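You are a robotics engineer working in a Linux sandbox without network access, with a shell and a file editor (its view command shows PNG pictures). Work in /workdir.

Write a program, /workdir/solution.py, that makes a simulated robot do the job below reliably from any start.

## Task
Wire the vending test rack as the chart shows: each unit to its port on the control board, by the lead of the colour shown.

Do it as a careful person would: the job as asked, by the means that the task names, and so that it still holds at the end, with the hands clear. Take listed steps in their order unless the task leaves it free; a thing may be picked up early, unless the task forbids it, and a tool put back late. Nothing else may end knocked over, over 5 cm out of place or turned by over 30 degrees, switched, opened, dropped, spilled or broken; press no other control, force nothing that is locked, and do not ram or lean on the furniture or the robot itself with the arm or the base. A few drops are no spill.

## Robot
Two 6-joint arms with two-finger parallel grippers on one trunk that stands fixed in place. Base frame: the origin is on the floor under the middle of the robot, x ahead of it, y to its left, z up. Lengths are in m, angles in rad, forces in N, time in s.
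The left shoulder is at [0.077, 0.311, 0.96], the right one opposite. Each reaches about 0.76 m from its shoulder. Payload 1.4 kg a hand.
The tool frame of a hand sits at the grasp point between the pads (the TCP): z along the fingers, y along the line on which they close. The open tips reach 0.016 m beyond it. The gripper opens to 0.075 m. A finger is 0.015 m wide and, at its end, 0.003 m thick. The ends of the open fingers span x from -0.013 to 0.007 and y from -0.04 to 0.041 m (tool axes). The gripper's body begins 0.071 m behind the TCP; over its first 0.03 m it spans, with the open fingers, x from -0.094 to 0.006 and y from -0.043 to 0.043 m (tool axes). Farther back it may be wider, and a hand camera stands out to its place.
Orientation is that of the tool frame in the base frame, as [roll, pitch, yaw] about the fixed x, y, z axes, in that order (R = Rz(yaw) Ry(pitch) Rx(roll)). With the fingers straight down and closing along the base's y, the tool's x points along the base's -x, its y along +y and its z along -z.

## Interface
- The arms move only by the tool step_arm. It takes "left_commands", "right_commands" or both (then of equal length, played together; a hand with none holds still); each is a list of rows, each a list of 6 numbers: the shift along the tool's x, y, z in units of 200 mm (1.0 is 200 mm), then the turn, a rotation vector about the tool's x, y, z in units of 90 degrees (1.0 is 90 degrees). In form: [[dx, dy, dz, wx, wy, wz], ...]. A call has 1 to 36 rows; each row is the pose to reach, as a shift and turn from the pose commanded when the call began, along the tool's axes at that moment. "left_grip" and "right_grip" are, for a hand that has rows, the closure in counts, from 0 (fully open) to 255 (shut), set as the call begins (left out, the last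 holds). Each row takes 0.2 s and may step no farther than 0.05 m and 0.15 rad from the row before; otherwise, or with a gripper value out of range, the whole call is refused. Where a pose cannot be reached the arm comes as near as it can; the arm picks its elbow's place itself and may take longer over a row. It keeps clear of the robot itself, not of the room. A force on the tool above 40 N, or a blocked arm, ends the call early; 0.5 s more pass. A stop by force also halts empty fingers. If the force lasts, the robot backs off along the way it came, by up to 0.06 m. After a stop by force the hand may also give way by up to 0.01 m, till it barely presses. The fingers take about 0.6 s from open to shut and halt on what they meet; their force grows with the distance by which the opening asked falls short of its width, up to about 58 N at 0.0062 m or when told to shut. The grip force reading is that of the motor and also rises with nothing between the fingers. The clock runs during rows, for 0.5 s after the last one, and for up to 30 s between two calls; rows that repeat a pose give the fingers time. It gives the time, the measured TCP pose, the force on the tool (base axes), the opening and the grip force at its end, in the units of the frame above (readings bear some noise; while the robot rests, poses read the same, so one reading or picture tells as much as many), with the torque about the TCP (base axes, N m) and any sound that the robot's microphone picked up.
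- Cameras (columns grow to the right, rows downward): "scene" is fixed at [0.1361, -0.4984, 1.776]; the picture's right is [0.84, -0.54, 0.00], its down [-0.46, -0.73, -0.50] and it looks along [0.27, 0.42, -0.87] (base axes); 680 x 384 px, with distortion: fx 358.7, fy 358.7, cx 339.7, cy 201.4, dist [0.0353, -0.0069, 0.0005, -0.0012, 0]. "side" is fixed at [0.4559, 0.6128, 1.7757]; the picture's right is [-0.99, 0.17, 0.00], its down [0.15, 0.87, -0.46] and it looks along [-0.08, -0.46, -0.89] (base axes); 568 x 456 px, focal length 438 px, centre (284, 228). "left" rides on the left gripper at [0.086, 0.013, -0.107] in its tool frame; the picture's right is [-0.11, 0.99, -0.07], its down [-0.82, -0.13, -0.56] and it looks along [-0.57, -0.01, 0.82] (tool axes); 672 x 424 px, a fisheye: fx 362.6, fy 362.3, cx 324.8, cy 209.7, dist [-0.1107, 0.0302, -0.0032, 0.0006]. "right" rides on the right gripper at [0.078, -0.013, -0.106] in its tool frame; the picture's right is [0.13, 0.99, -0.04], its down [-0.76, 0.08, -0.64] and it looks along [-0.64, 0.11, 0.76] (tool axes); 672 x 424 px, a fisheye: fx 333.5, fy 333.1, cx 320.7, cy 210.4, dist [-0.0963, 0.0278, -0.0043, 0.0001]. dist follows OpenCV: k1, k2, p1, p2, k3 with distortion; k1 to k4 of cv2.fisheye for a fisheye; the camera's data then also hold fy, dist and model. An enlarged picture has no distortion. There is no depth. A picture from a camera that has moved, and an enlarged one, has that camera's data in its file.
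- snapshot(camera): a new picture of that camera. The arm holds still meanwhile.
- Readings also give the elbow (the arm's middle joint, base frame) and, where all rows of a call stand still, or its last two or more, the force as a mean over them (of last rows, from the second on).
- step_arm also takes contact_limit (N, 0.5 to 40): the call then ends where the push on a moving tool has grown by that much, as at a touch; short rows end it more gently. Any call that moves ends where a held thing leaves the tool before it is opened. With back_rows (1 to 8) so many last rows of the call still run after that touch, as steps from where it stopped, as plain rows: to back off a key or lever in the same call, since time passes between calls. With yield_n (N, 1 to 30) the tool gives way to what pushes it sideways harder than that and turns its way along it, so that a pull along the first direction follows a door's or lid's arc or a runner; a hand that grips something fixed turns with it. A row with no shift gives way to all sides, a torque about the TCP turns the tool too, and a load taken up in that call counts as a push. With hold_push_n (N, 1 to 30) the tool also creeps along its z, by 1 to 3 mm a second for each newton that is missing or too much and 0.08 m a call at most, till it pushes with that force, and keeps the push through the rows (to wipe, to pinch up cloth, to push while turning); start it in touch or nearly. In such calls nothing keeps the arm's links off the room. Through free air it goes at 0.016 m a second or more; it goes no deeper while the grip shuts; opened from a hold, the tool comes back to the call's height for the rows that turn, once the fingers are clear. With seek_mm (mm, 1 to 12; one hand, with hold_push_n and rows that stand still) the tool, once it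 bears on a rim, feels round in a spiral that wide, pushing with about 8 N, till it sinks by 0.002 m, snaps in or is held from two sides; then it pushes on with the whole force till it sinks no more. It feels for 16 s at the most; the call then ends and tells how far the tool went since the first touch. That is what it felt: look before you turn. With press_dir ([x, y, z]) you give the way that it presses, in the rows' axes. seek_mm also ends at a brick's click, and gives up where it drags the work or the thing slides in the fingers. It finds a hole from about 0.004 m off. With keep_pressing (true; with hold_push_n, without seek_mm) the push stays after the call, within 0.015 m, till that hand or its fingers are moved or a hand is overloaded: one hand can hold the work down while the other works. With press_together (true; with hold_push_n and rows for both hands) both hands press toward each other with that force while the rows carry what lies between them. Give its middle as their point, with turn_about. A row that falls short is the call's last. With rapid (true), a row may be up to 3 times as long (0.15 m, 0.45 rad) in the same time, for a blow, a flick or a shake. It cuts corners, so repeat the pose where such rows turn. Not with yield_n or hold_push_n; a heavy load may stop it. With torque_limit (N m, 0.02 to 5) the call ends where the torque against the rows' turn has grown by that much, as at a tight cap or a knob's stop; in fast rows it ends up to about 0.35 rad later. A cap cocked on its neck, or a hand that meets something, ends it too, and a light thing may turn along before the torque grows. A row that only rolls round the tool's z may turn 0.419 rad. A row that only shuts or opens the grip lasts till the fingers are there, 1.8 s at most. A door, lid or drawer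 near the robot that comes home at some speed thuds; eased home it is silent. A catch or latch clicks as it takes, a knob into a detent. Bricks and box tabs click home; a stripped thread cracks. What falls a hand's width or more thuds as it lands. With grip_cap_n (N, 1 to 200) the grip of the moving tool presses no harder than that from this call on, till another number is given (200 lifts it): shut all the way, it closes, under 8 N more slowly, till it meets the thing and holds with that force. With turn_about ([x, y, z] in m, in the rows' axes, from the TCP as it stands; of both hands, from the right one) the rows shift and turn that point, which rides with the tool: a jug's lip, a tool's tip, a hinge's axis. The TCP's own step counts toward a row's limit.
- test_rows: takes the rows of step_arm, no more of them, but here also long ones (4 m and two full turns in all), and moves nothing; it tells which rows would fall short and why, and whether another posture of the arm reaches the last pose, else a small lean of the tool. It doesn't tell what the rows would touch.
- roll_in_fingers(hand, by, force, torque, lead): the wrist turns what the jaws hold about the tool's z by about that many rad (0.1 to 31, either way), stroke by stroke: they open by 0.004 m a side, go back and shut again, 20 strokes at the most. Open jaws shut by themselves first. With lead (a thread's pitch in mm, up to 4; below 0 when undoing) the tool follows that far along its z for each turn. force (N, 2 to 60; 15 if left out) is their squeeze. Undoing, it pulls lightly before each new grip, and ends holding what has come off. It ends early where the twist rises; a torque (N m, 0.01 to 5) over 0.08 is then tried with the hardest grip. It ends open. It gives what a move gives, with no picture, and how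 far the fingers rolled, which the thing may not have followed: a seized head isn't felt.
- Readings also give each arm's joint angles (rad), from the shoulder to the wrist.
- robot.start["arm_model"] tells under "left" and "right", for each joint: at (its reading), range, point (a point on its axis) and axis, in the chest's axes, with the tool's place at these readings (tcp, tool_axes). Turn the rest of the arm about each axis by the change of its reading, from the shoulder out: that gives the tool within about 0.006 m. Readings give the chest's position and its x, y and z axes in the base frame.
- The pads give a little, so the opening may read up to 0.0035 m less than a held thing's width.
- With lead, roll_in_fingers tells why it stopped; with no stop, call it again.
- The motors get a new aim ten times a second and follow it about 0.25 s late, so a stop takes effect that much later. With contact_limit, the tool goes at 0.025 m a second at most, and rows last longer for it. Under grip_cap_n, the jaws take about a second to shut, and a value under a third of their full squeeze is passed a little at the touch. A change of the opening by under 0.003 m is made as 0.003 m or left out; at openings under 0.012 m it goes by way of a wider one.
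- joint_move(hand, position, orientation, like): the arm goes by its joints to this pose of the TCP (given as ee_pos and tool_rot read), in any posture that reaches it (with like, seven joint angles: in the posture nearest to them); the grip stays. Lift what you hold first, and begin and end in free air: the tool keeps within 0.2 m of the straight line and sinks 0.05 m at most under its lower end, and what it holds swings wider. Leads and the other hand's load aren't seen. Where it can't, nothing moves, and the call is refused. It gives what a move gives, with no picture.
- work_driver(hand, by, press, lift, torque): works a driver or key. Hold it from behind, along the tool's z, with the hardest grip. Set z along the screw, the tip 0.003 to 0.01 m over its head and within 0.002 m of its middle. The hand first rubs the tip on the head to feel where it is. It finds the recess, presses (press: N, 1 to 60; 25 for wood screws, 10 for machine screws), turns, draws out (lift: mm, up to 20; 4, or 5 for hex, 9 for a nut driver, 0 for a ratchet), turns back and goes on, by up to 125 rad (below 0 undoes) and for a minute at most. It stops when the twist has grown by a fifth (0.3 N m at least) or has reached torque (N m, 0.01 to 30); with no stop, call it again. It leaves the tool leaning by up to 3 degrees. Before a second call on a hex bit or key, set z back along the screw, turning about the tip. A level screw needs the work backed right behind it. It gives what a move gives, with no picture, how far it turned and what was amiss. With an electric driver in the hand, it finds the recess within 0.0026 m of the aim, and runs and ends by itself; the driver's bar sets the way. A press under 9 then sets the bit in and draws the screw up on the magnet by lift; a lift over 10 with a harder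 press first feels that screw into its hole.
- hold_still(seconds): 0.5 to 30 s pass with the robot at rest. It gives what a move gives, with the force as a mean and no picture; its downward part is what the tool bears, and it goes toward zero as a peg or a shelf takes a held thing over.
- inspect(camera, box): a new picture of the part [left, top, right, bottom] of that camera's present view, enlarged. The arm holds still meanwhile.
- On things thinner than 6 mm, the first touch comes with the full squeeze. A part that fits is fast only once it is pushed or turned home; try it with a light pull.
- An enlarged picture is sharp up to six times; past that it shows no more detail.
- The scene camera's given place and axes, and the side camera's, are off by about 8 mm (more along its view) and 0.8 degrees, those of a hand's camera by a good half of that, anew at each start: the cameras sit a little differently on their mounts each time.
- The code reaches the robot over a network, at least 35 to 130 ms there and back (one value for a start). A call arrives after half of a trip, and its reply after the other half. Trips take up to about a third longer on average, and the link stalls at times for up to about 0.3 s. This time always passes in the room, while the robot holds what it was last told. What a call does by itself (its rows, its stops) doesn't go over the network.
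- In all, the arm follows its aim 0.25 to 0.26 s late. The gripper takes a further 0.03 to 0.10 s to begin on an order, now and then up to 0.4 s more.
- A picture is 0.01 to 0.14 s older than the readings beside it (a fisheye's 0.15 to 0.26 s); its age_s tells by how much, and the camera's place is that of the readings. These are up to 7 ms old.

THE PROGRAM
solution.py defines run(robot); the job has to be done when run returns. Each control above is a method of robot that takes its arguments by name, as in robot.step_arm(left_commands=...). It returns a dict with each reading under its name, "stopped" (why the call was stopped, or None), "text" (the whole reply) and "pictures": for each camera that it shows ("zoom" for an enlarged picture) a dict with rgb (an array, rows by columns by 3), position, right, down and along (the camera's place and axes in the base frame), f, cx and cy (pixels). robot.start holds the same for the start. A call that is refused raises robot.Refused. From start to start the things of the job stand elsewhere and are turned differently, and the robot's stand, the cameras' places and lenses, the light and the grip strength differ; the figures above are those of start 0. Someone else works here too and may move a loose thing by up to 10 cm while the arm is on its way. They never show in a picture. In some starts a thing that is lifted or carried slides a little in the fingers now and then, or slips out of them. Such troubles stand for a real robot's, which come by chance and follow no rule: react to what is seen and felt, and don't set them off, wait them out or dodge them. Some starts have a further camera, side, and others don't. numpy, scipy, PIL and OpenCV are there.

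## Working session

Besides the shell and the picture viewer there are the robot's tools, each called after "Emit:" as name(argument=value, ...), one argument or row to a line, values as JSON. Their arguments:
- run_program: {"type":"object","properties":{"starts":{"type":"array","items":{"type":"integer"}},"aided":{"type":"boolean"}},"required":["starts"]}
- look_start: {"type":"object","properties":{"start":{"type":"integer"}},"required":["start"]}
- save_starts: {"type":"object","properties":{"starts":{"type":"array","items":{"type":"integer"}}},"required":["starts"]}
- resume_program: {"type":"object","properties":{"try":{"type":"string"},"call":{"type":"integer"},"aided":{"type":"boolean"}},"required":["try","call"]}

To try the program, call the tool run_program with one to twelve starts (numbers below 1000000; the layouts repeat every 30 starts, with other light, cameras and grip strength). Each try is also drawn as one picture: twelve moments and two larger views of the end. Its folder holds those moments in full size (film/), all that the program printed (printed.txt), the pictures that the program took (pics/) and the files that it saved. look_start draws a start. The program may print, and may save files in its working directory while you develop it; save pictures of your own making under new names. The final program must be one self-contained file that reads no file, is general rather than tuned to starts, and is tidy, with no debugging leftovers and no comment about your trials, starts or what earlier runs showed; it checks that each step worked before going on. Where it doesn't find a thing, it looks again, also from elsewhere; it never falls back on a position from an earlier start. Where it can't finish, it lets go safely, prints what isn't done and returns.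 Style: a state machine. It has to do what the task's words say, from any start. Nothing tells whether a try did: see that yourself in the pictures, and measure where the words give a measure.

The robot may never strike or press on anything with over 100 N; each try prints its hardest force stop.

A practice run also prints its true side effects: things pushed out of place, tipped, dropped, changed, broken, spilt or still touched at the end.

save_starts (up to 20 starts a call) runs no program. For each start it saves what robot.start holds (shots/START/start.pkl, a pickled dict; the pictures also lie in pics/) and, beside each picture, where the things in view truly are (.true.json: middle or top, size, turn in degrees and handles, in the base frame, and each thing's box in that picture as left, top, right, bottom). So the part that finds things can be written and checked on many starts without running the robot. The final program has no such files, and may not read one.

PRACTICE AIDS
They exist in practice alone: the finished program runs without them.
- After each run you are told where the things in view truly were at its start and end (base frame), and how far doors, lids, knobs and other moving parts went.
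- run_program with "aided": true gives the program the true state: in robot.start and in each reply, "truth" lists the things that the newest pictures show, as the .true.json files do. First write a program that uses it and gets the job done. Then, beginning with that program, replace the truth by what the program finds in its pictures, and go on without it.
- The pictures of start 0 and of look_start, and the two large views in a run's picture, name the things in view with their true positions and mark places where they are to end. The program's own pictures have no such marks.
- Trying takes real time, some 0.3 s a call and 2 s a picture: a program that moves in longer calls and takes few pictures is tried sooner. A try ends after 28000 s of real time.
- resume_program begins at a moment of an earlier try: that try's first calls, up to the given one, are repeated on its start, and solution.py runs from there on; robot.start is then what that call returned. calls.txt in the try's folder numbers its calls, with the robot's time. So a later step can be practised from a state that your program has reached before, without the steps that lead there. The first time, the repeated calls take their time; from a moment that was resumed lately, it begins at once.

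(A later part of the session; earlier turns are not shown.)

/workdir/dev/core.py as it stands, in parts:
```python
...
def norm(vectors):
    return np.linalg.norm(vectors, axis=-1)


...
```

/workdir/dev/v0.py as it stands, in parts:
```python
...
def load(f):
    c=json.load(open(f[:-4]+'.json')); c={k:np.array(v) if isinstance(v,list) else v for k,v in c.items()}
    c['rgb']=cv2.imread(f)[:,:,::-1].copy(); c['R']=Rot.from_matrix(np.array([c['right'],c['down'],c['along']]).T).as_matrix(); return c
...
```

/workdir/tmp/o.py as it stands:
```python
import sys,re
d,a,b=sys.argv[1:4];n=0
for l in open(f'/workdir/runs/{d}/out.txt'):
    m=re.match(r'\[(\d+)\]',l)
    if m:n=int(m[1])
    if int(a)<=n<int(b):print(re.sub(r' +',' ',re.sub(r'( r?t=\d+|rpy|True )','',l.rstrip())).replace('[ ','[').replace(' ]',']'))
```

```bash
cd /workdir && python3 tmp/o.py 041_start68 275 312 | cut -c1-260; echo; python3 tmp/o.py 041_start80 356 433 | grep -v "settle\|confirm" | cut -c1-260;  echo; python3 tmp/o.py 041_start80 550 700 | grep -v "settle \[\|confirm\|CHOOSE\|LOCATE" | cut -c1-220
```

```text
[276] LAY_DOWN yellow None
[279] CHOOSE_LEAD yellow None ([-71.5 314.9 9.] [-0. -12. -8.], [-28.5 201.7 7.] [0. 0. 14.])
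[279] LOCATE yellow None
[281] PLAN yellow None ([-71.5 314.9 9.] [-0. -12. -8.], [-28.5 201.7 7.] [0. 0. 14.])
 plan_grasp None
 plan_grasp None
 plan_grasp (twist [0. 0. 0.] hold [-8. 0. 12.6] [180. 30. 180.] open 0.040 plug [-69.8 312.9 13.1] [1. 15.6 -8.9], [-70. 268. 7.] [0. 0. 0.])
[281] PICK yellow None
 confirm ([-72.8 314.6 12.1] [0.1 12.2 -8.5], 0.93)
 settle [0.3 1.3 0.8]
 confirm ([-72.4 313.9 11.6] [0.6 12.3 -8.4], 0.92)
 settle [0.2 -0.7 -0.2]
[288] CARRY yellow None
 measure_hold w 0.0173 [-8.4 -0.8 11.5] [-179.5 30.1 -179.4]
[291] LAY_DOWN yellow None
[294] CHOOSE_LEAD yellow None ([-66.7 269. 9.] [-0. -12. -13.], [-27.5 199.7 7.] [0. 0. 24.])
[294] LOCATE yellow None
[296] PLAN yellow None ([-66.7 269. 9.] [-0. -12. -13.], [-27.5 199.7 7.] [0. 0. 24.])
 plan_grasp None
 plan_grasp None
 plan_grasp (twist [0. 0. 0.] hold [-10.3 0. 11.] [180. 40. 180.] open 0.040 plug [-63.4 268.7 7.6] [4.2 10.9 -12.6], [-70. 268. 7.] [0. 0. 0.])
[296] PICK yellow None
 confirm ([-70. 266.8 12.1] [-0.2 12.8 -13.2], 0.94)
 settle [-3.2 1.2 -0.8]
 confirm ([-68.5 267.7 12.2] [-0.1 12.7 -13.], 0.94)
 settle [-1.2 0.3 -1.6]
[303] CARRY yellow None
 measure_hold w 0.0169 [-10.9 -0.7 9.5] [179.9 39.1 179.6]
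[306] LAY_DOWN yellow None
[309] CHOOSE_LEAD yellow None ([-64.7 269. 9.] [0. -12. -12.], [-26.5 199.7 7.] [0. 0. 26.])
[309] LOCATE yellow None
[311] PLAN yellow None ([-64.7 269. 9.] [0. -12. -12.], [-26.5 199.7 7.] [0. 0. 26.])
 plan_grasp None
 plan_grasp None
 plan_grasp (twist [0. 0. 0.] hold [-10.3 0. 11.] [180. 40. 180.] open 0.040 plug [-62.8 269.5 10.5] [2.9 12.7 -12.], [-70. 268. 7.] [0. 0. 0.])
[311] PICK yellow None
 confirm ([-67.4 267.9 12.6] [-0.2 12.4 -12.2], 0.93)
 settle [-3.5 -0.6 -0.9]
 confirm ([-67.3 268.2 12.2] [-0. 12.4 -12.2], 0.94)
 settle [0.3 0.1 0.5]

[357] LAY_DOWN white None
[360] CHOOSE_LEAD white None ([-69.8 -241.1 7.] [0. 0. -21.], [-73.2 -307. 7.] [0. 0. -17.])
[360] LOCATE white None
[362] PLAN white None ([-69.8 -241.1 7.] [0. 0. -21.], [-73.2 -307. 7.] [0. 0. -17.])
 plan_grasp (twist [0. 0. 0.] hold [-8. 0. 12.6] [180. 30. 180.] open 0.036 plug [-62.9 -242.6 8.9] [-0.2 -7.6 -23.2], [-70. 26. 7.] [0. 0. 0.])
[362] PICK white None
[369] CARRY white None
 measure_hold w 0.0128 [-8.1 0.1 11.6] [179.9 30.7 179.9]
[372] LAY_DOWN white None
[375] CHOOSE_LEAD white None ([-87. 23.2 7.] [0. 0. 14.], [-91. -244. 7.] [0. 0. -66.])
[376] LOCATE white None
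[397] PLAN white None ([-87. 23.2 7.] [0. 0. 14.], [-91. -244. 7.] [0. 0. -66.])
 plan_grasp None
 plan_grasp None
 plan_grasp (twist [0. 0. 0.] hold [-8. 0. 12.6] [180. 30. 180.] open 0.036 plug [-85.2 21.1 6.5] [-3.4 -4.1 15.3], [-70. -207. 7.] [0. 0. 0.])
[397] PICK white None
[404] CARRY white None
 measure_hold w 0.0128 [-7.9 0.3 12.1] [-179.7 30.7 179.8]
[407] LAY_DOWN white None
[410] CHOOSE_LEAD white None ([-72. -206.9 7.] [0. 0. -13.], [-94.1 -246.8 7.] [0. 0. -4.])
[411] LOCATE white None
[417] PLAN white None ([-72. -206.9 7.] [0. 0. -13.], [-94.1 -246.8 7.] [0. 0. -4.])
 plan_grasp (twist [0. 0. 0.] hold [-8. 0. 12.6] [180. 30. 180.] open 0.036 plug [-61.1 -207.9 6.6] [1.2 -4.4 -12.5], [-70. 26. 7.] [0. 0. 0.])
[417] PICK white None
[424] CARRY white None
 measure_hold w 0.0128 [-7. 0.1 11.3] [-180. 30.3 -180.]
[427] LAY_DOWN white None
[430] CHOOSE_LEAD white None ([-87.9 24.3 7.] [0. 0. 13.], [-88.6 -237.1 7.] [0. 0. -60.])
[431] LOCATE white None

[551] LAY_DOWN red None
[556] PLAN red None ([-72. -245. 8.] [0. -4. -13.], [-103.2 -267.3 7.] [0. 0. 11.])
 plan_grasp (twist [0. 0. 45.] hold [-5.5 0. 13.7] [180. 20. 180.] open 0.036 plug [-63.7 -245.3 6.3] [-2.2 -0.1 -13.5], [-70. -15. 7.] [0. 0. 0.])
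[556] PICK red None
[563] WITHDRAW red None
[582] PLAN red None ([-72.2 -248.9 8.] [0. -4. -11.], [-103.2 -267.3 7.] [0. 0. 11.])
 plan_grasp (twist [0. 0. 0.] hold [-8. 0. 12.6] [180. 30. 180.] open 0.036 plug [-72.6 -250.2 9.5] [1.4 4.3 -10.], [-70. -279. 7.] [0. 0. 0.])
[582] PICK red None
[590] CARRY red None
 measure_hold w 0.0128 [-7.5 0.2 10.4] [-179.7 29.9 -179.8]
[593] LAY_DOWN red None
[599] PLAN red None ([-96.3 -269.7 7.] [0. 0. 26.], [-77. -283.7 9.] [0. -8. -6.])
 plan_grasp None
 plan_grasp (twist [0. 0. -45.] hold [-8. 0. 12.6] [180. 30. 180.] open 0.036 plug [-68. -283.2 5.4] [2.7 0.6 -4.4], [-70. -279. 7.] [0. 0. 0.])
[599] PICK red None
[607] CARRY red None
 measure_hold w 0.0128 [-10.6 0.1 9.8] [179.9 30.7 -180.]
[610] LAY_DOWN red None
[629] PLAN red None ([-80.5 -178.4 7.] [0. 0. 41.], [-68.6 -276.2 9.] [-0. -9. -20.])
 plan_grasp (twist [0. 0. 0.] hold [-8. 0. 12.6] [180. 30. 180.] open 0.036 plug [-82. -179. 8.3] [-0.2 -3.3 43.5], [-70. -279. 7.] [0. 0. 0.])
[629] PICK red None
[638] CARRY red None
 measure_hold w 0.0125 [-4.2 0.1 15.] [179.7 30.6 -179.3]
[641] LAY_DOWN red None
[655] PLAN red None ([-52.6 -239. 7.] [0. 0. 13.], [-75.4 -271.8 8.] [0. -5. -27.])
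 plan_grasp (twist [0. 0. 12.] hold [-8. 0. 12.6] [180. 30. 180.] open 0.036 plug [-40.3 -237.8 6.] [-3. 0.3 13.7], [-70. -15. 7.] [0. 0. 0.])
[655] PICK red None
[657] WITHDRAW red None
[675] PLAN red None ([-52.6 -239. 7.] [0. 0. 13.], [-75.4 -271.8 8.] [0. -5. -27.])
 plan_grasp (twist [0. 0. 0.] hold [-10.3 0. 11.] [180. 40. 180.] open 0.036 plug [-53.9 -241.2 7.7] [0.4 -2.4 15.4], [-70. -279. 7.] [0. 0. 0.])
[675] PICK red None
[677] WITHDRAW red None
[683] PLAN red None ([-52.6 -239. 7.] [0. 0. 13.], [-75.4 -271.8 8.] [0. -5. -27.])
 plan_grasp (twist [-13. 0. 35.] hold [-8. 0. 12.6] [180. 30. 180.] open 0.036 plug [-45.5 -238.2 6.3] [-4.5 -4.3 11.9], [-70. -15. 7.] [0. 0. 0.])
[683] PICK red None
[691] CARRY red None
 measure_hold w 0.0128 [-9.1 0.1 13.7] [-179.8 31.1 179.]
[694] LAY_DOWN red None
```

```bash
cd /workdir && python3 tmp/o.py 041_start1 590 712 | grep -v "plan_grasp None\|CHOOSE\|LOCATE" | cut -c1-220; echo; python3 tmp/o.py 041_start38 678 830 | grep -v "plan_grasp None\|CHOOSE\|LOCATE" | cut -c1-220; cat tmp/mv.py
```

```text
[594] LOWER_LEAD white None
[595] SET_ASIDE white None
 !! right None thud [-70.4 -333.9 261.6] [-179.7 20.2 -115.1] [10.5 -1. 4.2]
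 confirm ([260. 401.2 7.7] [0.3 2.6 -125.5], 0.38)
 confirm ([334.7 469.4 9.4] [3. 5.2 -126.9], 0.37)
 confirm ([240.3 370.3 8.1] [-0.7 -0.3 -124.], 0.31)
 confirm ([-95.4 116.3 5.6] [-0.4 -0.2 99.2], 0.38)
 confirm ([236.4 -496.4 6.1] [-0.4 -2.5 -124.5], 0.42)
 confirm ([315.1 -173.1 4.7] [-2.8 -2.3 1.2], 0.37)
 confirm ([381.9 -575.9 6.6] [1.2 -1. -158.], 0.40)
 confirm ([199.7 -559.1 3.7] [1.6 1.2 -164.6], 0.28)
 confirm ([413.9 -583.3 6.6] [2.3 -1.8 -59.3], 0.31)
 confirm ([123.3 -535.2 7.] [0. 0. 22.3], 0.00)
 confirm ([186.2 -306.9 4.8] [-2.1 1.1 -99.6], 0.40)
[625] PLAN red None ([227.8 -482.6 7.] [0. 0. 31.], [264.7 -542.3 7.] [0. 0. 31.])
[625] PLAN_DRAG red None
 plan_grasp (twist [0. 0. 0.] hold [-10.3 0. 11.] [180. 40. 180.] open 0.034 plug [114.2 -523.2 3.5] [0. 0. -24.2], [20. -440. 12.] [0. 0. -12.1])
[635] DRAG red None ([227.8 -482.6 7.] [0. 0. 31.], [264.7 -542.3 7.] [0. 0. 31.])
 settle [-0.2 -1. 2.6]
 pull [8. -436. 34.]
[648] SET_ASIDE red None
[653] PLAN red None ([227.8 -482.6 7.] [0. 0. 31.], [264.7 -542.3 7.] [0. 0. 31.])
[653] PLAN_DRAG red None
 plan_grasp (twist [0. 0. 0.] hold [-10.3 0. 11.] [180. 40. 180.] open 0.034 plug [115. -524.5 3.5] [0. 0. -23.8], [20. -440. 12.] [0. 0. -11.9])
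[663] DRAG red None ([227.8 -482.6 7.] [0. 0. 31.], [264.7 -542.3 7.] [0. 0. 31.])
 settle [-1.4 -1.2 -3.4]
 pull [10. -439. 37.]
[677] SET_ASIDE red None
[682] PLAN red None ([227.8 -482.6 7.] [0. 0. 31.], [264.7 -542.3 7.] [0. 0. 31.])
[682] PLAN_DRAG red None
 plan_grasp (twist [0. 0. 0.] hold [-10.3 0. 11.] [180. 40. 180.] open 0.034 plug [114.6 -524.3 3.5] [0. 0. -25.4], [20. -440. 12.] [0. 0. -12.7])
[692] DRAG red None ([227.8 -482.6 7.] [0. 0. 31.], [264.7 -542.3 7.] [0. 0. 31.])
 settle [0.3 -0.6 1.3]
 pull [10. -437. 35.]
[705] SET_ASIDE red None
[710] PLAN red None ([227.8 -482.6 7.] [0. 0. 31.], [264.7 -542.3 7.] [0. 0. 31.])
[710] PLAN_DRAG red None
 plan_grasp (twist [0. 0. 0.] hold [-10.3 0. 11.] [180. 40. 180.] open 0.034 plug [113.3 -523.8 3.5] [0. 0. -24.6], [20. -440. 12.] [0. 0. -12.3])

[680] PLAN red None ([162.4 -478.2 7.] [0. 0. 13.], [178. -546.8 7.] [0. 0. 13.])
[680] PLAN_DRAG red None
 plan_grasp (twist [0. 0. 0.] hold [-11.5 0. 9.8] [180. 46. 180.] open 0.034 plug [82.4 -477.1 3.5] [0. 0. 11.5], [20. -440. 12.] [0. 0. 5.8])
[690] DRAG red None ([162.4 -478.2 7.] [0. 0. 13.], [178. -546.8 7.] [0. 0. 13.])
 settle [0.8 0.7 0.2]
 pull [9. -438. 34.]
[701] SET_ASIDE red None
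 confirm ([143.9 -529.2 3.1] [-0.5 5.1 12.4], 0.51)
 confirm ([145.2 -519.4 4.2] [1.3 5.8 9.5], 0.53)
 confirm ([143.9 -514.4 5.3] [-3.5 6.5 9.1], 0.56)
[715] PLAN red None ([162.4 -478.2 7.] [0. 0. 13.], [178. -546.8 7.] [0. 0. 13.])
[715] PLAN_DRAG red None
 plan_grasp (twist [0. 0. 0.] hold [-11.5 0. 9.8] [180. 46. 180.] open 0.034 plug [82.6 -475.6 3.5] [0. 0. 11.5], [20. -440. 12.] [0. 0. 5.7])
[725] DRAG red None ([162.4 -478.2 7.] [0. 0. 13.], [178. -546.8 7.] [0. 0. 13.])
 settle [1.5 0. 1.5]
 pull [10. -438. 34.]
[735] SET_ASIDE red None
 confirm ([128.4 -467.5 3.9] [-2.2 5.6 11.9], 0.49)
 confirm ([143.2 -528.6 3.4] [-0.8 5.5 12.3], 0.51)
 confirm ([131.4 -453.5 4.4] [-2.4 5.7 10.8], 0.54)
 confirm ([146.2 -515.6 4.5] [-0.4 5.9 9.8], 0.47)
 confirm ([143.8 -514.5 5.2] [-5.2 6.6 9.2], 0.56)
[751] PLAN red None ([162.4 -478.2 7.] [0. 0. 13.], [178. -546.8 7.] [0. 0. 13.])
[751] PLAN_DRAG red None
 plan_grasp (twist [0. 0. 0.] hold [-11.5 0. 9.8] [180. 46. 180.] open 0.034 plug [84.7 -463.9 3.5] [0. 0. 16.], [20. -440. 12.] [0. 0. 8.])
[761] DRAG red None ([162.4 -478.2 7.] [0. 0. 13.], [178. -546.8 7.] [0. 0. 13.])
 settle [-0.3 1.1 -0.7]
 pull [9. -439. 34.]
[771] SET_ASIDE red None
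 confirm ([141.6 -528. 4.8] [-3.1 6.4 11.9], 0.50)
 confirm ([147.3 -516.5 5.4] [1.3 4.8 9.1], 0.45)
 confirm ([143.1 -513.9 6.] [-0.2 7. 9.1], 0.52)
 confirm ([-11.8 -77.5 6.4] [-1.5 5.8 -74.4], 0.36)
[790] PLAN red None ([162.4 -478.2 7.] [0. 0. 13.], [178. -546.8 7.] [0. 0. 13.])
 plan_grasp (twist [-13. 0. 12.] hold [-11.7 0. 9.6] [180. 47. 180.] open 0.027 plug [124.2 -468.3 4.1] [-0.8 6.5 11.8], [-70. -245. 7.] [0. 0. -14.3])
[790] PICK red None
 confirm ([105.2 -483.5 6.2] [-1.5 2.3 22.6], 0.24)
[792] WITHDRAW red None
[796] PLAN red None ([162.4 -478.2 7.] [0. 0. 13.], [178. -546.8 7.] [0. 0. 13.])
[796] PLAN_DRAG red None
 plan_grasp (twist [0. 0. -28.] hold [-11.5 0. 9.8] [180. 46. 180.] open 0.034 plug [98.1 -538.8 3.5] [0. 0. 11.], [20. -440. 12.] [0. 0. 5.5])
[806] DRAG red None ([162.4 -478.2 7.] [0. 0. 13.], [178. -546.8 7.] [0. 0. 13.])
 settle [1.7 -0.2 2.7]
 pull [9. -439. 32.]
[819] SET_ASIDE red None
 confirm ([134.8 -528.5 8.4] [0.3 13.3 8.9], 0.56)
 confirm ([146.4 -517.5 4.7] [-0.1 7.4 8.], 0.52)
import sys,glob;sys.path.insert(0,'/workdir/dev')
from harness import *
d=sys.argv[1];fs=[]
for a in sys.argv[2:]:
    lo,hi=(map(int,a.split('-')) if '-' in a else (int(a),int(a)))
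    fs+=[f for f in sorted(glob.glob(f'/workdir/runs/{d}/v/*.pkl')) if lo<=int(f.split('/')[-1][:4])<=hi]
vs=[loadview(f) for f in fs]
ims=[cv2.resize(v.rgb[::-1,::-1],(420,int(420*v.rgb.shape[0]/v.rgb.shape[1])),interpolation=cv2.INTER_AREA) for v in vs]
montage(ims,4 if len(ims)>6 else 3,'/workdir/tmp/m.png',labels=[f.split('/')[-1][:-4] for f in fs]);print(len(fs))
```

```bash
cd /workdir && python3 tmp/mv.py 041_start1 624-636 && cp tmp/m.png tmp/m1.png && python3 tmp/mv.py 041_start38 679-690
```

```text
6
6
```

View /workdir/tmp/m1.png

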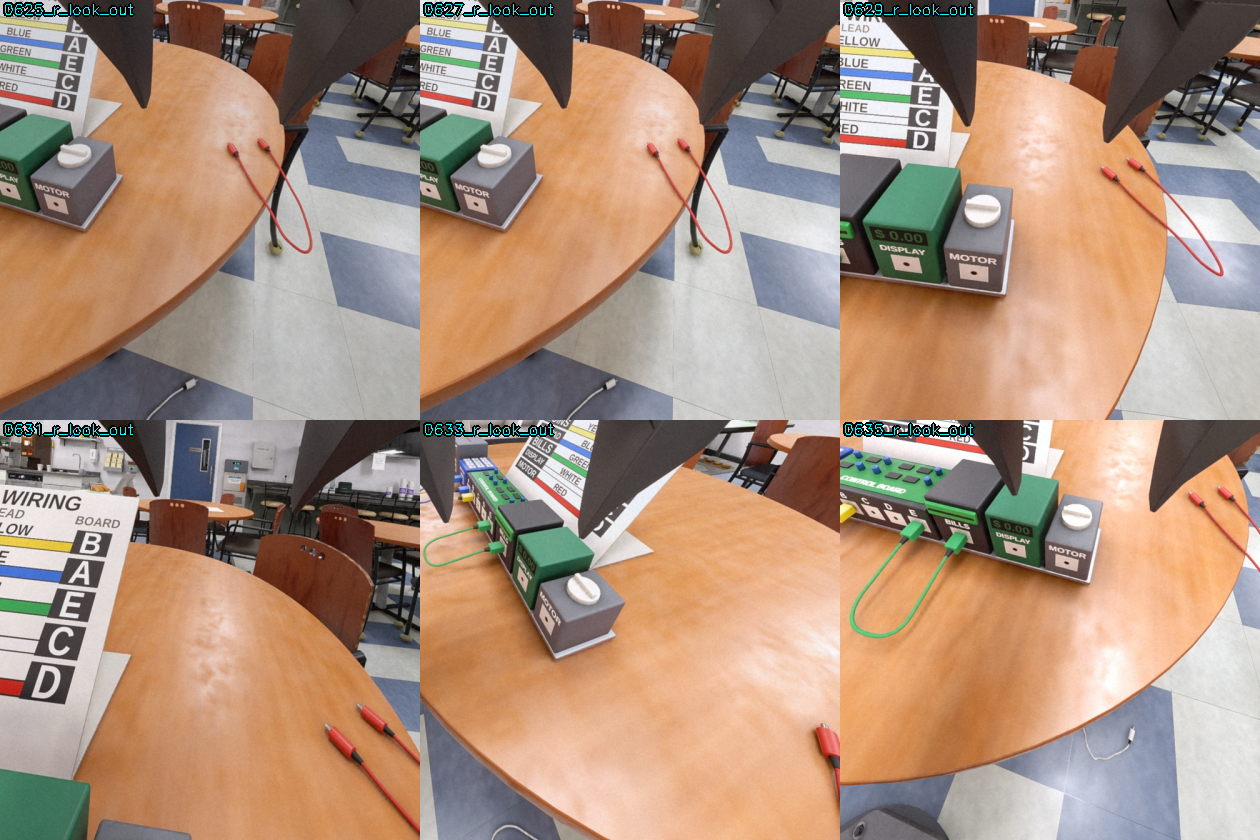

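View /workdir/tmp/m.png

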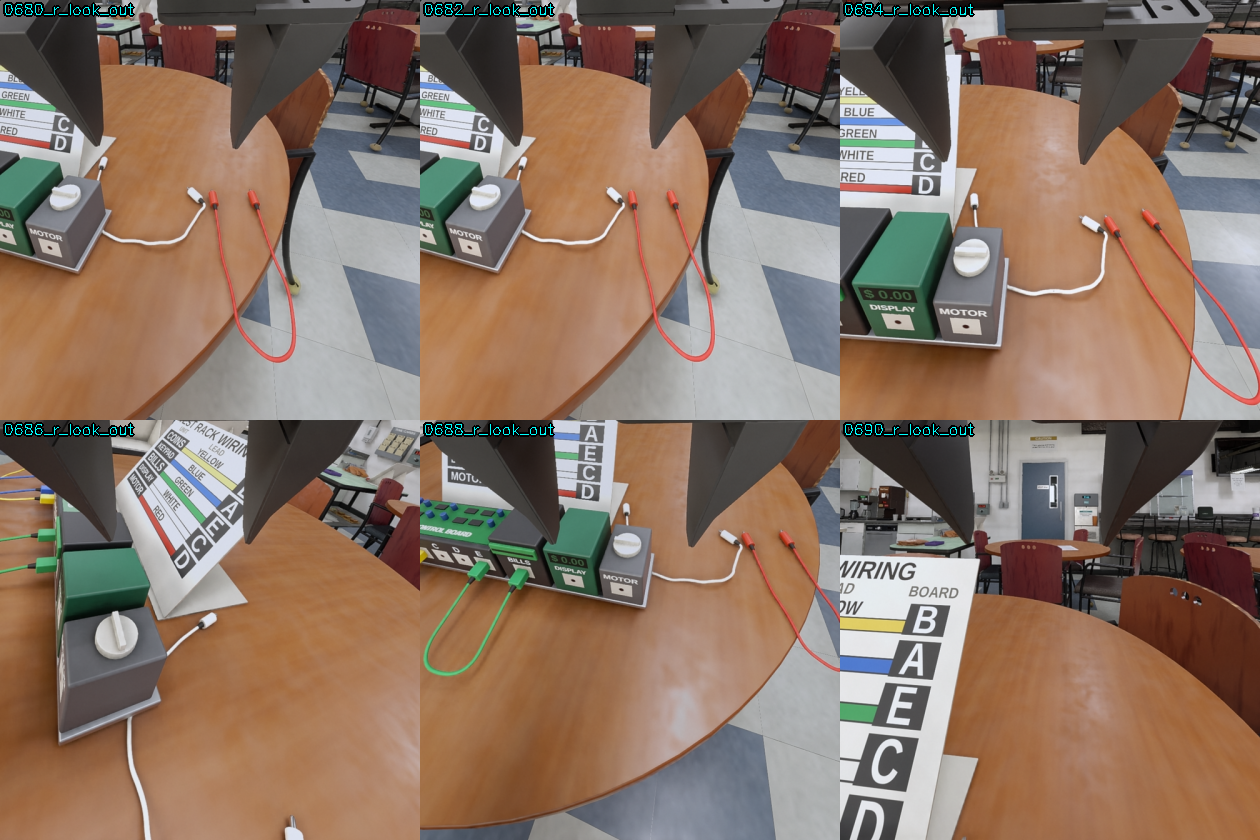

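```bash
cd /workdir && cat tmp/dist.py | head -30; ls shots | wc -l; cat > tmp/far.py <<'E'
import json,glob,numpy as np
S={}
for s in range(120):
    th={}
    for f in glob.glob(f'/workdir/shots/{s}/pics/*.true.json'):
        d=json.load(open(f))
        for t in (d if isinstance(d,list) else d.get('things',d)):
            th[(t['name'],tuple(t.get('middle',t.get('top',()))))]=t
    P=[(k[0],np.array(k[1])) for k in th if 'plug' in k[0]]
    if not P:continue
    r={}
    for c in('yellow','blue','green','white','red'):
        sh=np.array([.077,.311 if c in('yellow','blue') else -.311])
        r[c]=sorted(np.linalg.norm(p[:2]-sh) for n,p in P if c in n)
    b=np.mean([p for n,p in P if 'blue' in n],0)
    S[s]=(b,r)
for l in range(30):
    ss=[s for s in S if s%30==l];m=np.median([S[s][0] for s in ss],0)
    print(l,' | '.join(f"{s}: d{np.round((S[s][0]-m)[:2]*100).astype(int)} "+' '.join('%d'%(100*S[s][1][c][0]) if S[s][1][c] else '-' for c in('yellow','white','red')) for s in ss))
E
python3 tmp/far.py
```

```text
import json,glob,numpy as np,collections
D=collections.defaultdict(list)
for d in glob.glob('shots/*'):
    s=int(d.split('/')[1]);T=[]
    for f in glob.glob(d+'/pics/*.true.json'):
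        j=json.load(open(f));T+=j if isinstance(j,list) else j.get('things',j)
    c=lambda t:np.array(t.get('centre') or t.get('middle'))
    R=[t for t in T if 'rack' in t['name']];w=[c(t) for t in T if t['name']=='white lead'][0]
    ds=[]
    for col,sy in(('yellow',.311),('white',-.311),('red',-.311)):
        v=[np.hypot(c(t)[0]-.077,c(t)[1]-sy) for t in T if t['name']==col+' plug'];ds.append('%d-%d'%(min(v)*100,max(v)*100) if v else '?')
    D[s%30].append((s,w,(('%.2f %.2f %d'%(c(R[0])[0]-.05,c(R[0])[1],R[0].get('yaw',0)+90)) if R else '-')+' '+' '.join(ds)))
for k in sorted(D):
    G=[]
    for s,w,t in sorted(D[k],key=lambda a:a[0]):
        for g in G:
            if np.hypot(*(g[0]-w)[:2])<.005:g[1].append(s);g[2]=t if g[2][0]=='-' else g[2];break
        else:G.append([w,[s],t])
    print(' | '.join(f"{','.join(map(str,g[1]))}: {g[2]}" for g in G))
100Traceback (most recent call last):
  File "/workdir/tmp/far.py", line 14, in <module>
    r[c]=sorted(np.linalg.norm(p[:2]-sh) for n,p in P if c in n)
         ~~~~~~^^^^^^^^^^^^^^^^^^^^^^^^^^^^^^^^^^^^^^^^^^^^^^^^^
  File "/workdir/tmp/far.py", line 14, in <genexpr>
    r[c]=sorted(np.linalg.norm(p[:2]-sh) for n,p in P if c in n)
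                               ~~~~~^~~
ValueError: operands could not be broadcast together with shapes (0,) (2,) 
```

```bash
cd /workdir && python3 tmp/dist.py; grep -n "calibrate\|centre_camera" runs/041_start{38,1,68,66,36}/out.txt | grep -v "\[[0-9]*\] t=" | cut -c1-200
```

```text
0,30,60,90: 0.45 0.08 3 42-43 62-62 61-64
1: - 61-63 71-71 76-81 | 31,61: - 51-53 61-61 66-72 | 91: 0.46 0.14 2 53-54 61-63 65-69
2,32,92: - 67-70 48-49 55-55 | 62: - 71-72 55-55 63-64
3,33,63,93: 0.48 0.07 -1 68-70 53-54 62-63
4,34,64,94: - 63-65 60-61 63-65
5,35,65,95: 0.46 -0.01 -6 58-59 42-43 52-56
6,36,66: - 67-70 57-60 59-62 | 96: - 63-66 52-56 53-56
7,37,67: 0.49 -0.05 -6 58-63 43-45 66-68 | 97: - 58-64 42-44 64-66
8: 0.45 0.02 -1 60-62 61-61 58-62 | 38,68,98: 0.55 0.02 -1 70-72 71-71 68-72
9,39,99: - 58-61 55-56 60-61 | 69: - 63-66 60-61 64-64
10: - 53-56 66-66 66-70 | 70,100: - 59-63 71-72 70-73
11,71,101: 0.51 0.01 -5 60-60 64-66 63-68
12,72,102: 0.44 0.08 4 50-52 56-58 62-64
13,73,103: - 65-66 57-58 64-69
14,74,104: 0.47 0.02 -2 51-53 63-65 58-63
15,75,105: 0.47 0.06 7 56-59 65-66 61-63
16,76,106: 0.47 -0.02 -6 53-53 59-60 63-66
17: 0.52 -0.05 -2 51-51 61-65 60-61 | 77,107: 0.52 0.00 -2 52-53 61-65 59-60
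18,78,108: - 63-63 52-53 60-63
19,79: - 69-73 50-53 69-69 | 109: - 63-67 45-49 65-66
20,80,110: 0.51 0.15 3 65-68 66-68 66-66
21,81,111: 0.52 0.05 6 60-61 64-66 63-69
22,82,112: - 61-64 54-55 66-66
23,113: 0.46 0.03 1 50-54 61-63 66-68 | 83: 0.52 -0.02 1 55-59 67-68 72-75
24,84,114: - 54-57 62-64 68-68
25,85,115: 0.48 0.01 1 46-48 56-59 62-62
26,86,116: - 63-66 58-60 65-65
27,87: 0.51 -0.11 -1 63-63 45-45 58-61 | 117: 0.47 0.05 -1 59-60 35-38 49-51
28,88,118: 0.47 0.10 -2 65-66 56-58 63-63
29: 0.48 0.02 1 59-63 60-61 62-67 | 89,119: 0.53 -0.08 1 64-69 66-66 70-75
runs/041_start38/out.txt:2:      calibrate True [539.3  38.3 729.2] rpy[-0.  -0.   3.1]
runs/041_start38/out.txt:3:      centre_camera True [-2.9 -0.5  5.2]
runs/041_start38/out.txt:4:      calibrate True [540.7  24.7 727.8] rpy[ 0.  -0.  -0.8]
runs/041_start38/out.txt:5:      calibrate True [555.5  26.9 721.4] rpy[-0.   0.   0.3]
runs/041_start38/out.txt:6:      centre_camera True [-6.1  0.  -2.4]
runs/041_start38/out.txt:7:      calibrate True [558.6  21.6 728.1] rpy[ 0.   0.1 -0.7]
runs/041_start1/out.txt:2:      calibrate True [566.   28.4 730.1] rpy[ 0.   0.  -1.3]
runs/041_start1/out.txt:3:      centre_camera True [-3.1  6.  -3.4]
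runs/041_start1/out.txt:4:      calibrate True [566.2  49.7 735.1] rpy[-0.   0.1  2. ]
runs/041_start1/out.txt:5:      calibrate True [560.3  53.6 736.4] rpy[-0.  0.  5.]
runs/041_start1/out.txt:6:      centre_camera True [-0.7  5.7  2.9]
runs/041_start1/out.txt:7:      calibrate True [568.   39.7 735.8] rpy[-0.   0.2  0.8]
runs/041_start68/out.txt:2:      calibrate True [540.1  37.1 725.3] rpy[-0.  -0.   3.2]
runs/041_start68/out.txt:3:      centre_camera True [-3.4  3.6  3.4]
runs/041_start68/out.txt:4:      calibrate True [540.7  25.5 726. ] rpy[ 0. -0. -1.]
runs/041_start68/out.txt:5:      calibrate True [569.8  21.9 725. ] rpy[-0.   0.   0.5]
runs/041_start68/out.txt:6:      centre_camera True [ 9.7  7.4 -3.7]
runs/041_start68/out.txt:7:      calibrate True [558.9  22.5 727.3] rpy[-0.   0.1 -0.7]
runs/041_start66/out.txt:2:      calibrate True [523.2  45.2 734.1] rpy[-0.   0.   1.2]
runs/041_start66/out.txt:3:      centre_camera True [-6.4 -6.4  4.5]
runs/041_start66/out.txt:4:      calibrate True [525.8  34.4 735.9] rpy[-0.   0.2 -0.6]
runs/041_start66/out.txt:5:      calibrate True [520.1  45.7 734.4] rpy[-0.  0.  2.]
runs/041_start66/out.txt:6:      centre_camera True [-3.8 -2.1  1.7]
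runs/041_start66/out.txt:7:      calibrate True [524.5  34.8 737.4] rpy[ 0.1  0.2 -0.1]
runs/041_start36/out.txt:2:      calibrate True [537.4  42.8 731.8] rpy[-0.   0.   1.1]
runs/041_start36/out.txt:3:      centre_camera True [ 8.2 -2.4  0.2]
runs/041_start36/out.txt:4:      calibrate True [524.3  35.4 730.9] rpy[-0.1  0.2 -0.8]
runs/041_start36/out.txt:5:      calibrate True [529.7  40.9 726.8] rpy[-0.   0.   1.7]
runs/041_start36/out.txt:6:      centre_camera True [ 2.8  2.  -5. ]
runs/041_start36/out.txt:7:      calibrate True [524.2  34.9 732.4] rpy[ 0.1  0.2 -0.2]
```

```bash
cd /workdir && python3 tmp/o.py 041_start38 433 620 | grep -v "plan_grasp None\|CHOOSE\|LOCATE\|settle\|confirm" | awk '/tip_rack/{l=$0;n++;next} {if(n){print n" x"l;n=0};print}' | cut -c1-200; grep -n "REAR_TOPS\|FRONT_TOP\|FOOT_\|SLIDING\|^RACK_PARTS\|^SOCKETS" -A1 dev/p2_rack.py | head -40
```

```text
[435] PLAN white None ([239.2 -241.7 7.] [0. 0. 4.], [113.7 -383.9 7.] [0. 0. -2.])
 plan_grasp (twist [0. 0. 0.] hold [-10.3 0. 11.] [180. 40. 180.] open 0.036 plug [116.3 -379.2 5.6] [-1.2 -1.8 -2.2], [-70. -315. 7.] [0. 0. -14.3])
[435] PICK white None
[442] HOIST white None
 pull False [72. -378. 147.]
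[449] FREE white None
12 x tip_rack 22.0 [85.3 250.4 132.5] lag 0.108 [11. 1. 3.] 0.0118
 pull [99. -467. 52.]
 pull False [93. -399. 164.]
[482] FREE white None
[482] PUT_BACK white None ([230.2 -238.9 7.] [0. 0. 3.], [104. -400.1 158.] [0. 2. -2.])
[488] PLAN_DRAG white None
 plan_grasp (twist [0. 0. 28.] hold [-8. 0. 12.6] [180. 30. 180.] open 0.034 plug [83. -394.6 3.5] [0. 0. -62.7], [20. -400. 12.] [0. 0. -31.4])
[498] DRAG white None ([228.3 -242.9 7.] [0. 0. 2.], [175. -401.9 13.] [0. -30. 26.])
 pull [27. -374. 36.]
[508] SET_ASIDE white None
[513] PLAN white None ([228.2 -241.9 7.] [0. 0. 2.], [149.2 -414.3 7.] [0. 0. 22.])
 plan_grasp (twist [0. 0. 0.] hold [-11.7 0. 9.6] [180. 47. 180.] open 0.036 plug [151.2 -407.6 9.3] [0.5 -0.5 23.1], [-70. -315. 7.] [0. 0. -14.3])
[513] PICK white None
[520] HOIST white None
 pull False [111. -412. 151.]
[527] FREE white None
 sight_rack tip [164.7 -402.1 39.4] [143.8 -410.5 39.5] [0.1 0.3 22.]
7 x tip_rack 17.0 [87. 249.4 129.8] lag 0.087 [13. -1. 2.] 0.012
 pull [133. -468. 48.]
 pull False [126. -407. 177.]
[556] FREE white None
 sight_rack tip [133.9 -369.3 42.9] [113. -377.7 42.8] [-0. -0.2 21.9]
16 x tip_rack 25.0 [10.4 -103.5 115.4] lag 0.064 [-14. -5. 5.] 0.0122
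 pull [101. -469. 49.]
 pull False [96. -403. 193.]
[595] FREE white None
 sight_rack tip [90.7 -360.3 8.8] [69.4 -367.6 8.8] [0.2 0.1 19.1]
 pull [81. -462. 50.]
 pull False [78. -396. 159.]
[615] FREE white None
[615] PUT_BACK white None ([207.9 -234.7 7.] [0. 0. 15.], [92. -402.7 186.] [0. 1. 20.])
3:SOCKETS = {"COINS": 0.268, "KEYPAD": 0.178, "A": 0.108, "B": 0.067, "C": 0.026, "D": -0.015, "E": -0.056,
4-           "BILLS": -0.126, "DISPLAY": -0.207, "MOTOR": -0.279}
--
7:FOOT_Y, FOOT_FRICTION, SLIDING_FORCE = 0.28, 0.6, 14
8:REAR_TOPS = {"left": (0.088, 0.245, 0.124), "right": (0.088, -0.145, 0.110)}
9:FRONT_TOP = (0, -0.108, 0.093)
10-PLATE = np.array([0.0150, 0.0135])
11:RACK_PARTS = np.array([[[-0.003, -0.315, 0], [0.098, 0.315, 0.012]], [[0, 0.225, 0], [0.088, 0.310, 0.124]],
12-                       [[-0.007, 0.232, 0.082], [0, 0.302, 0.118]], [[0, 0.138, 0], [0.088, 0.217, 0.084]],
```

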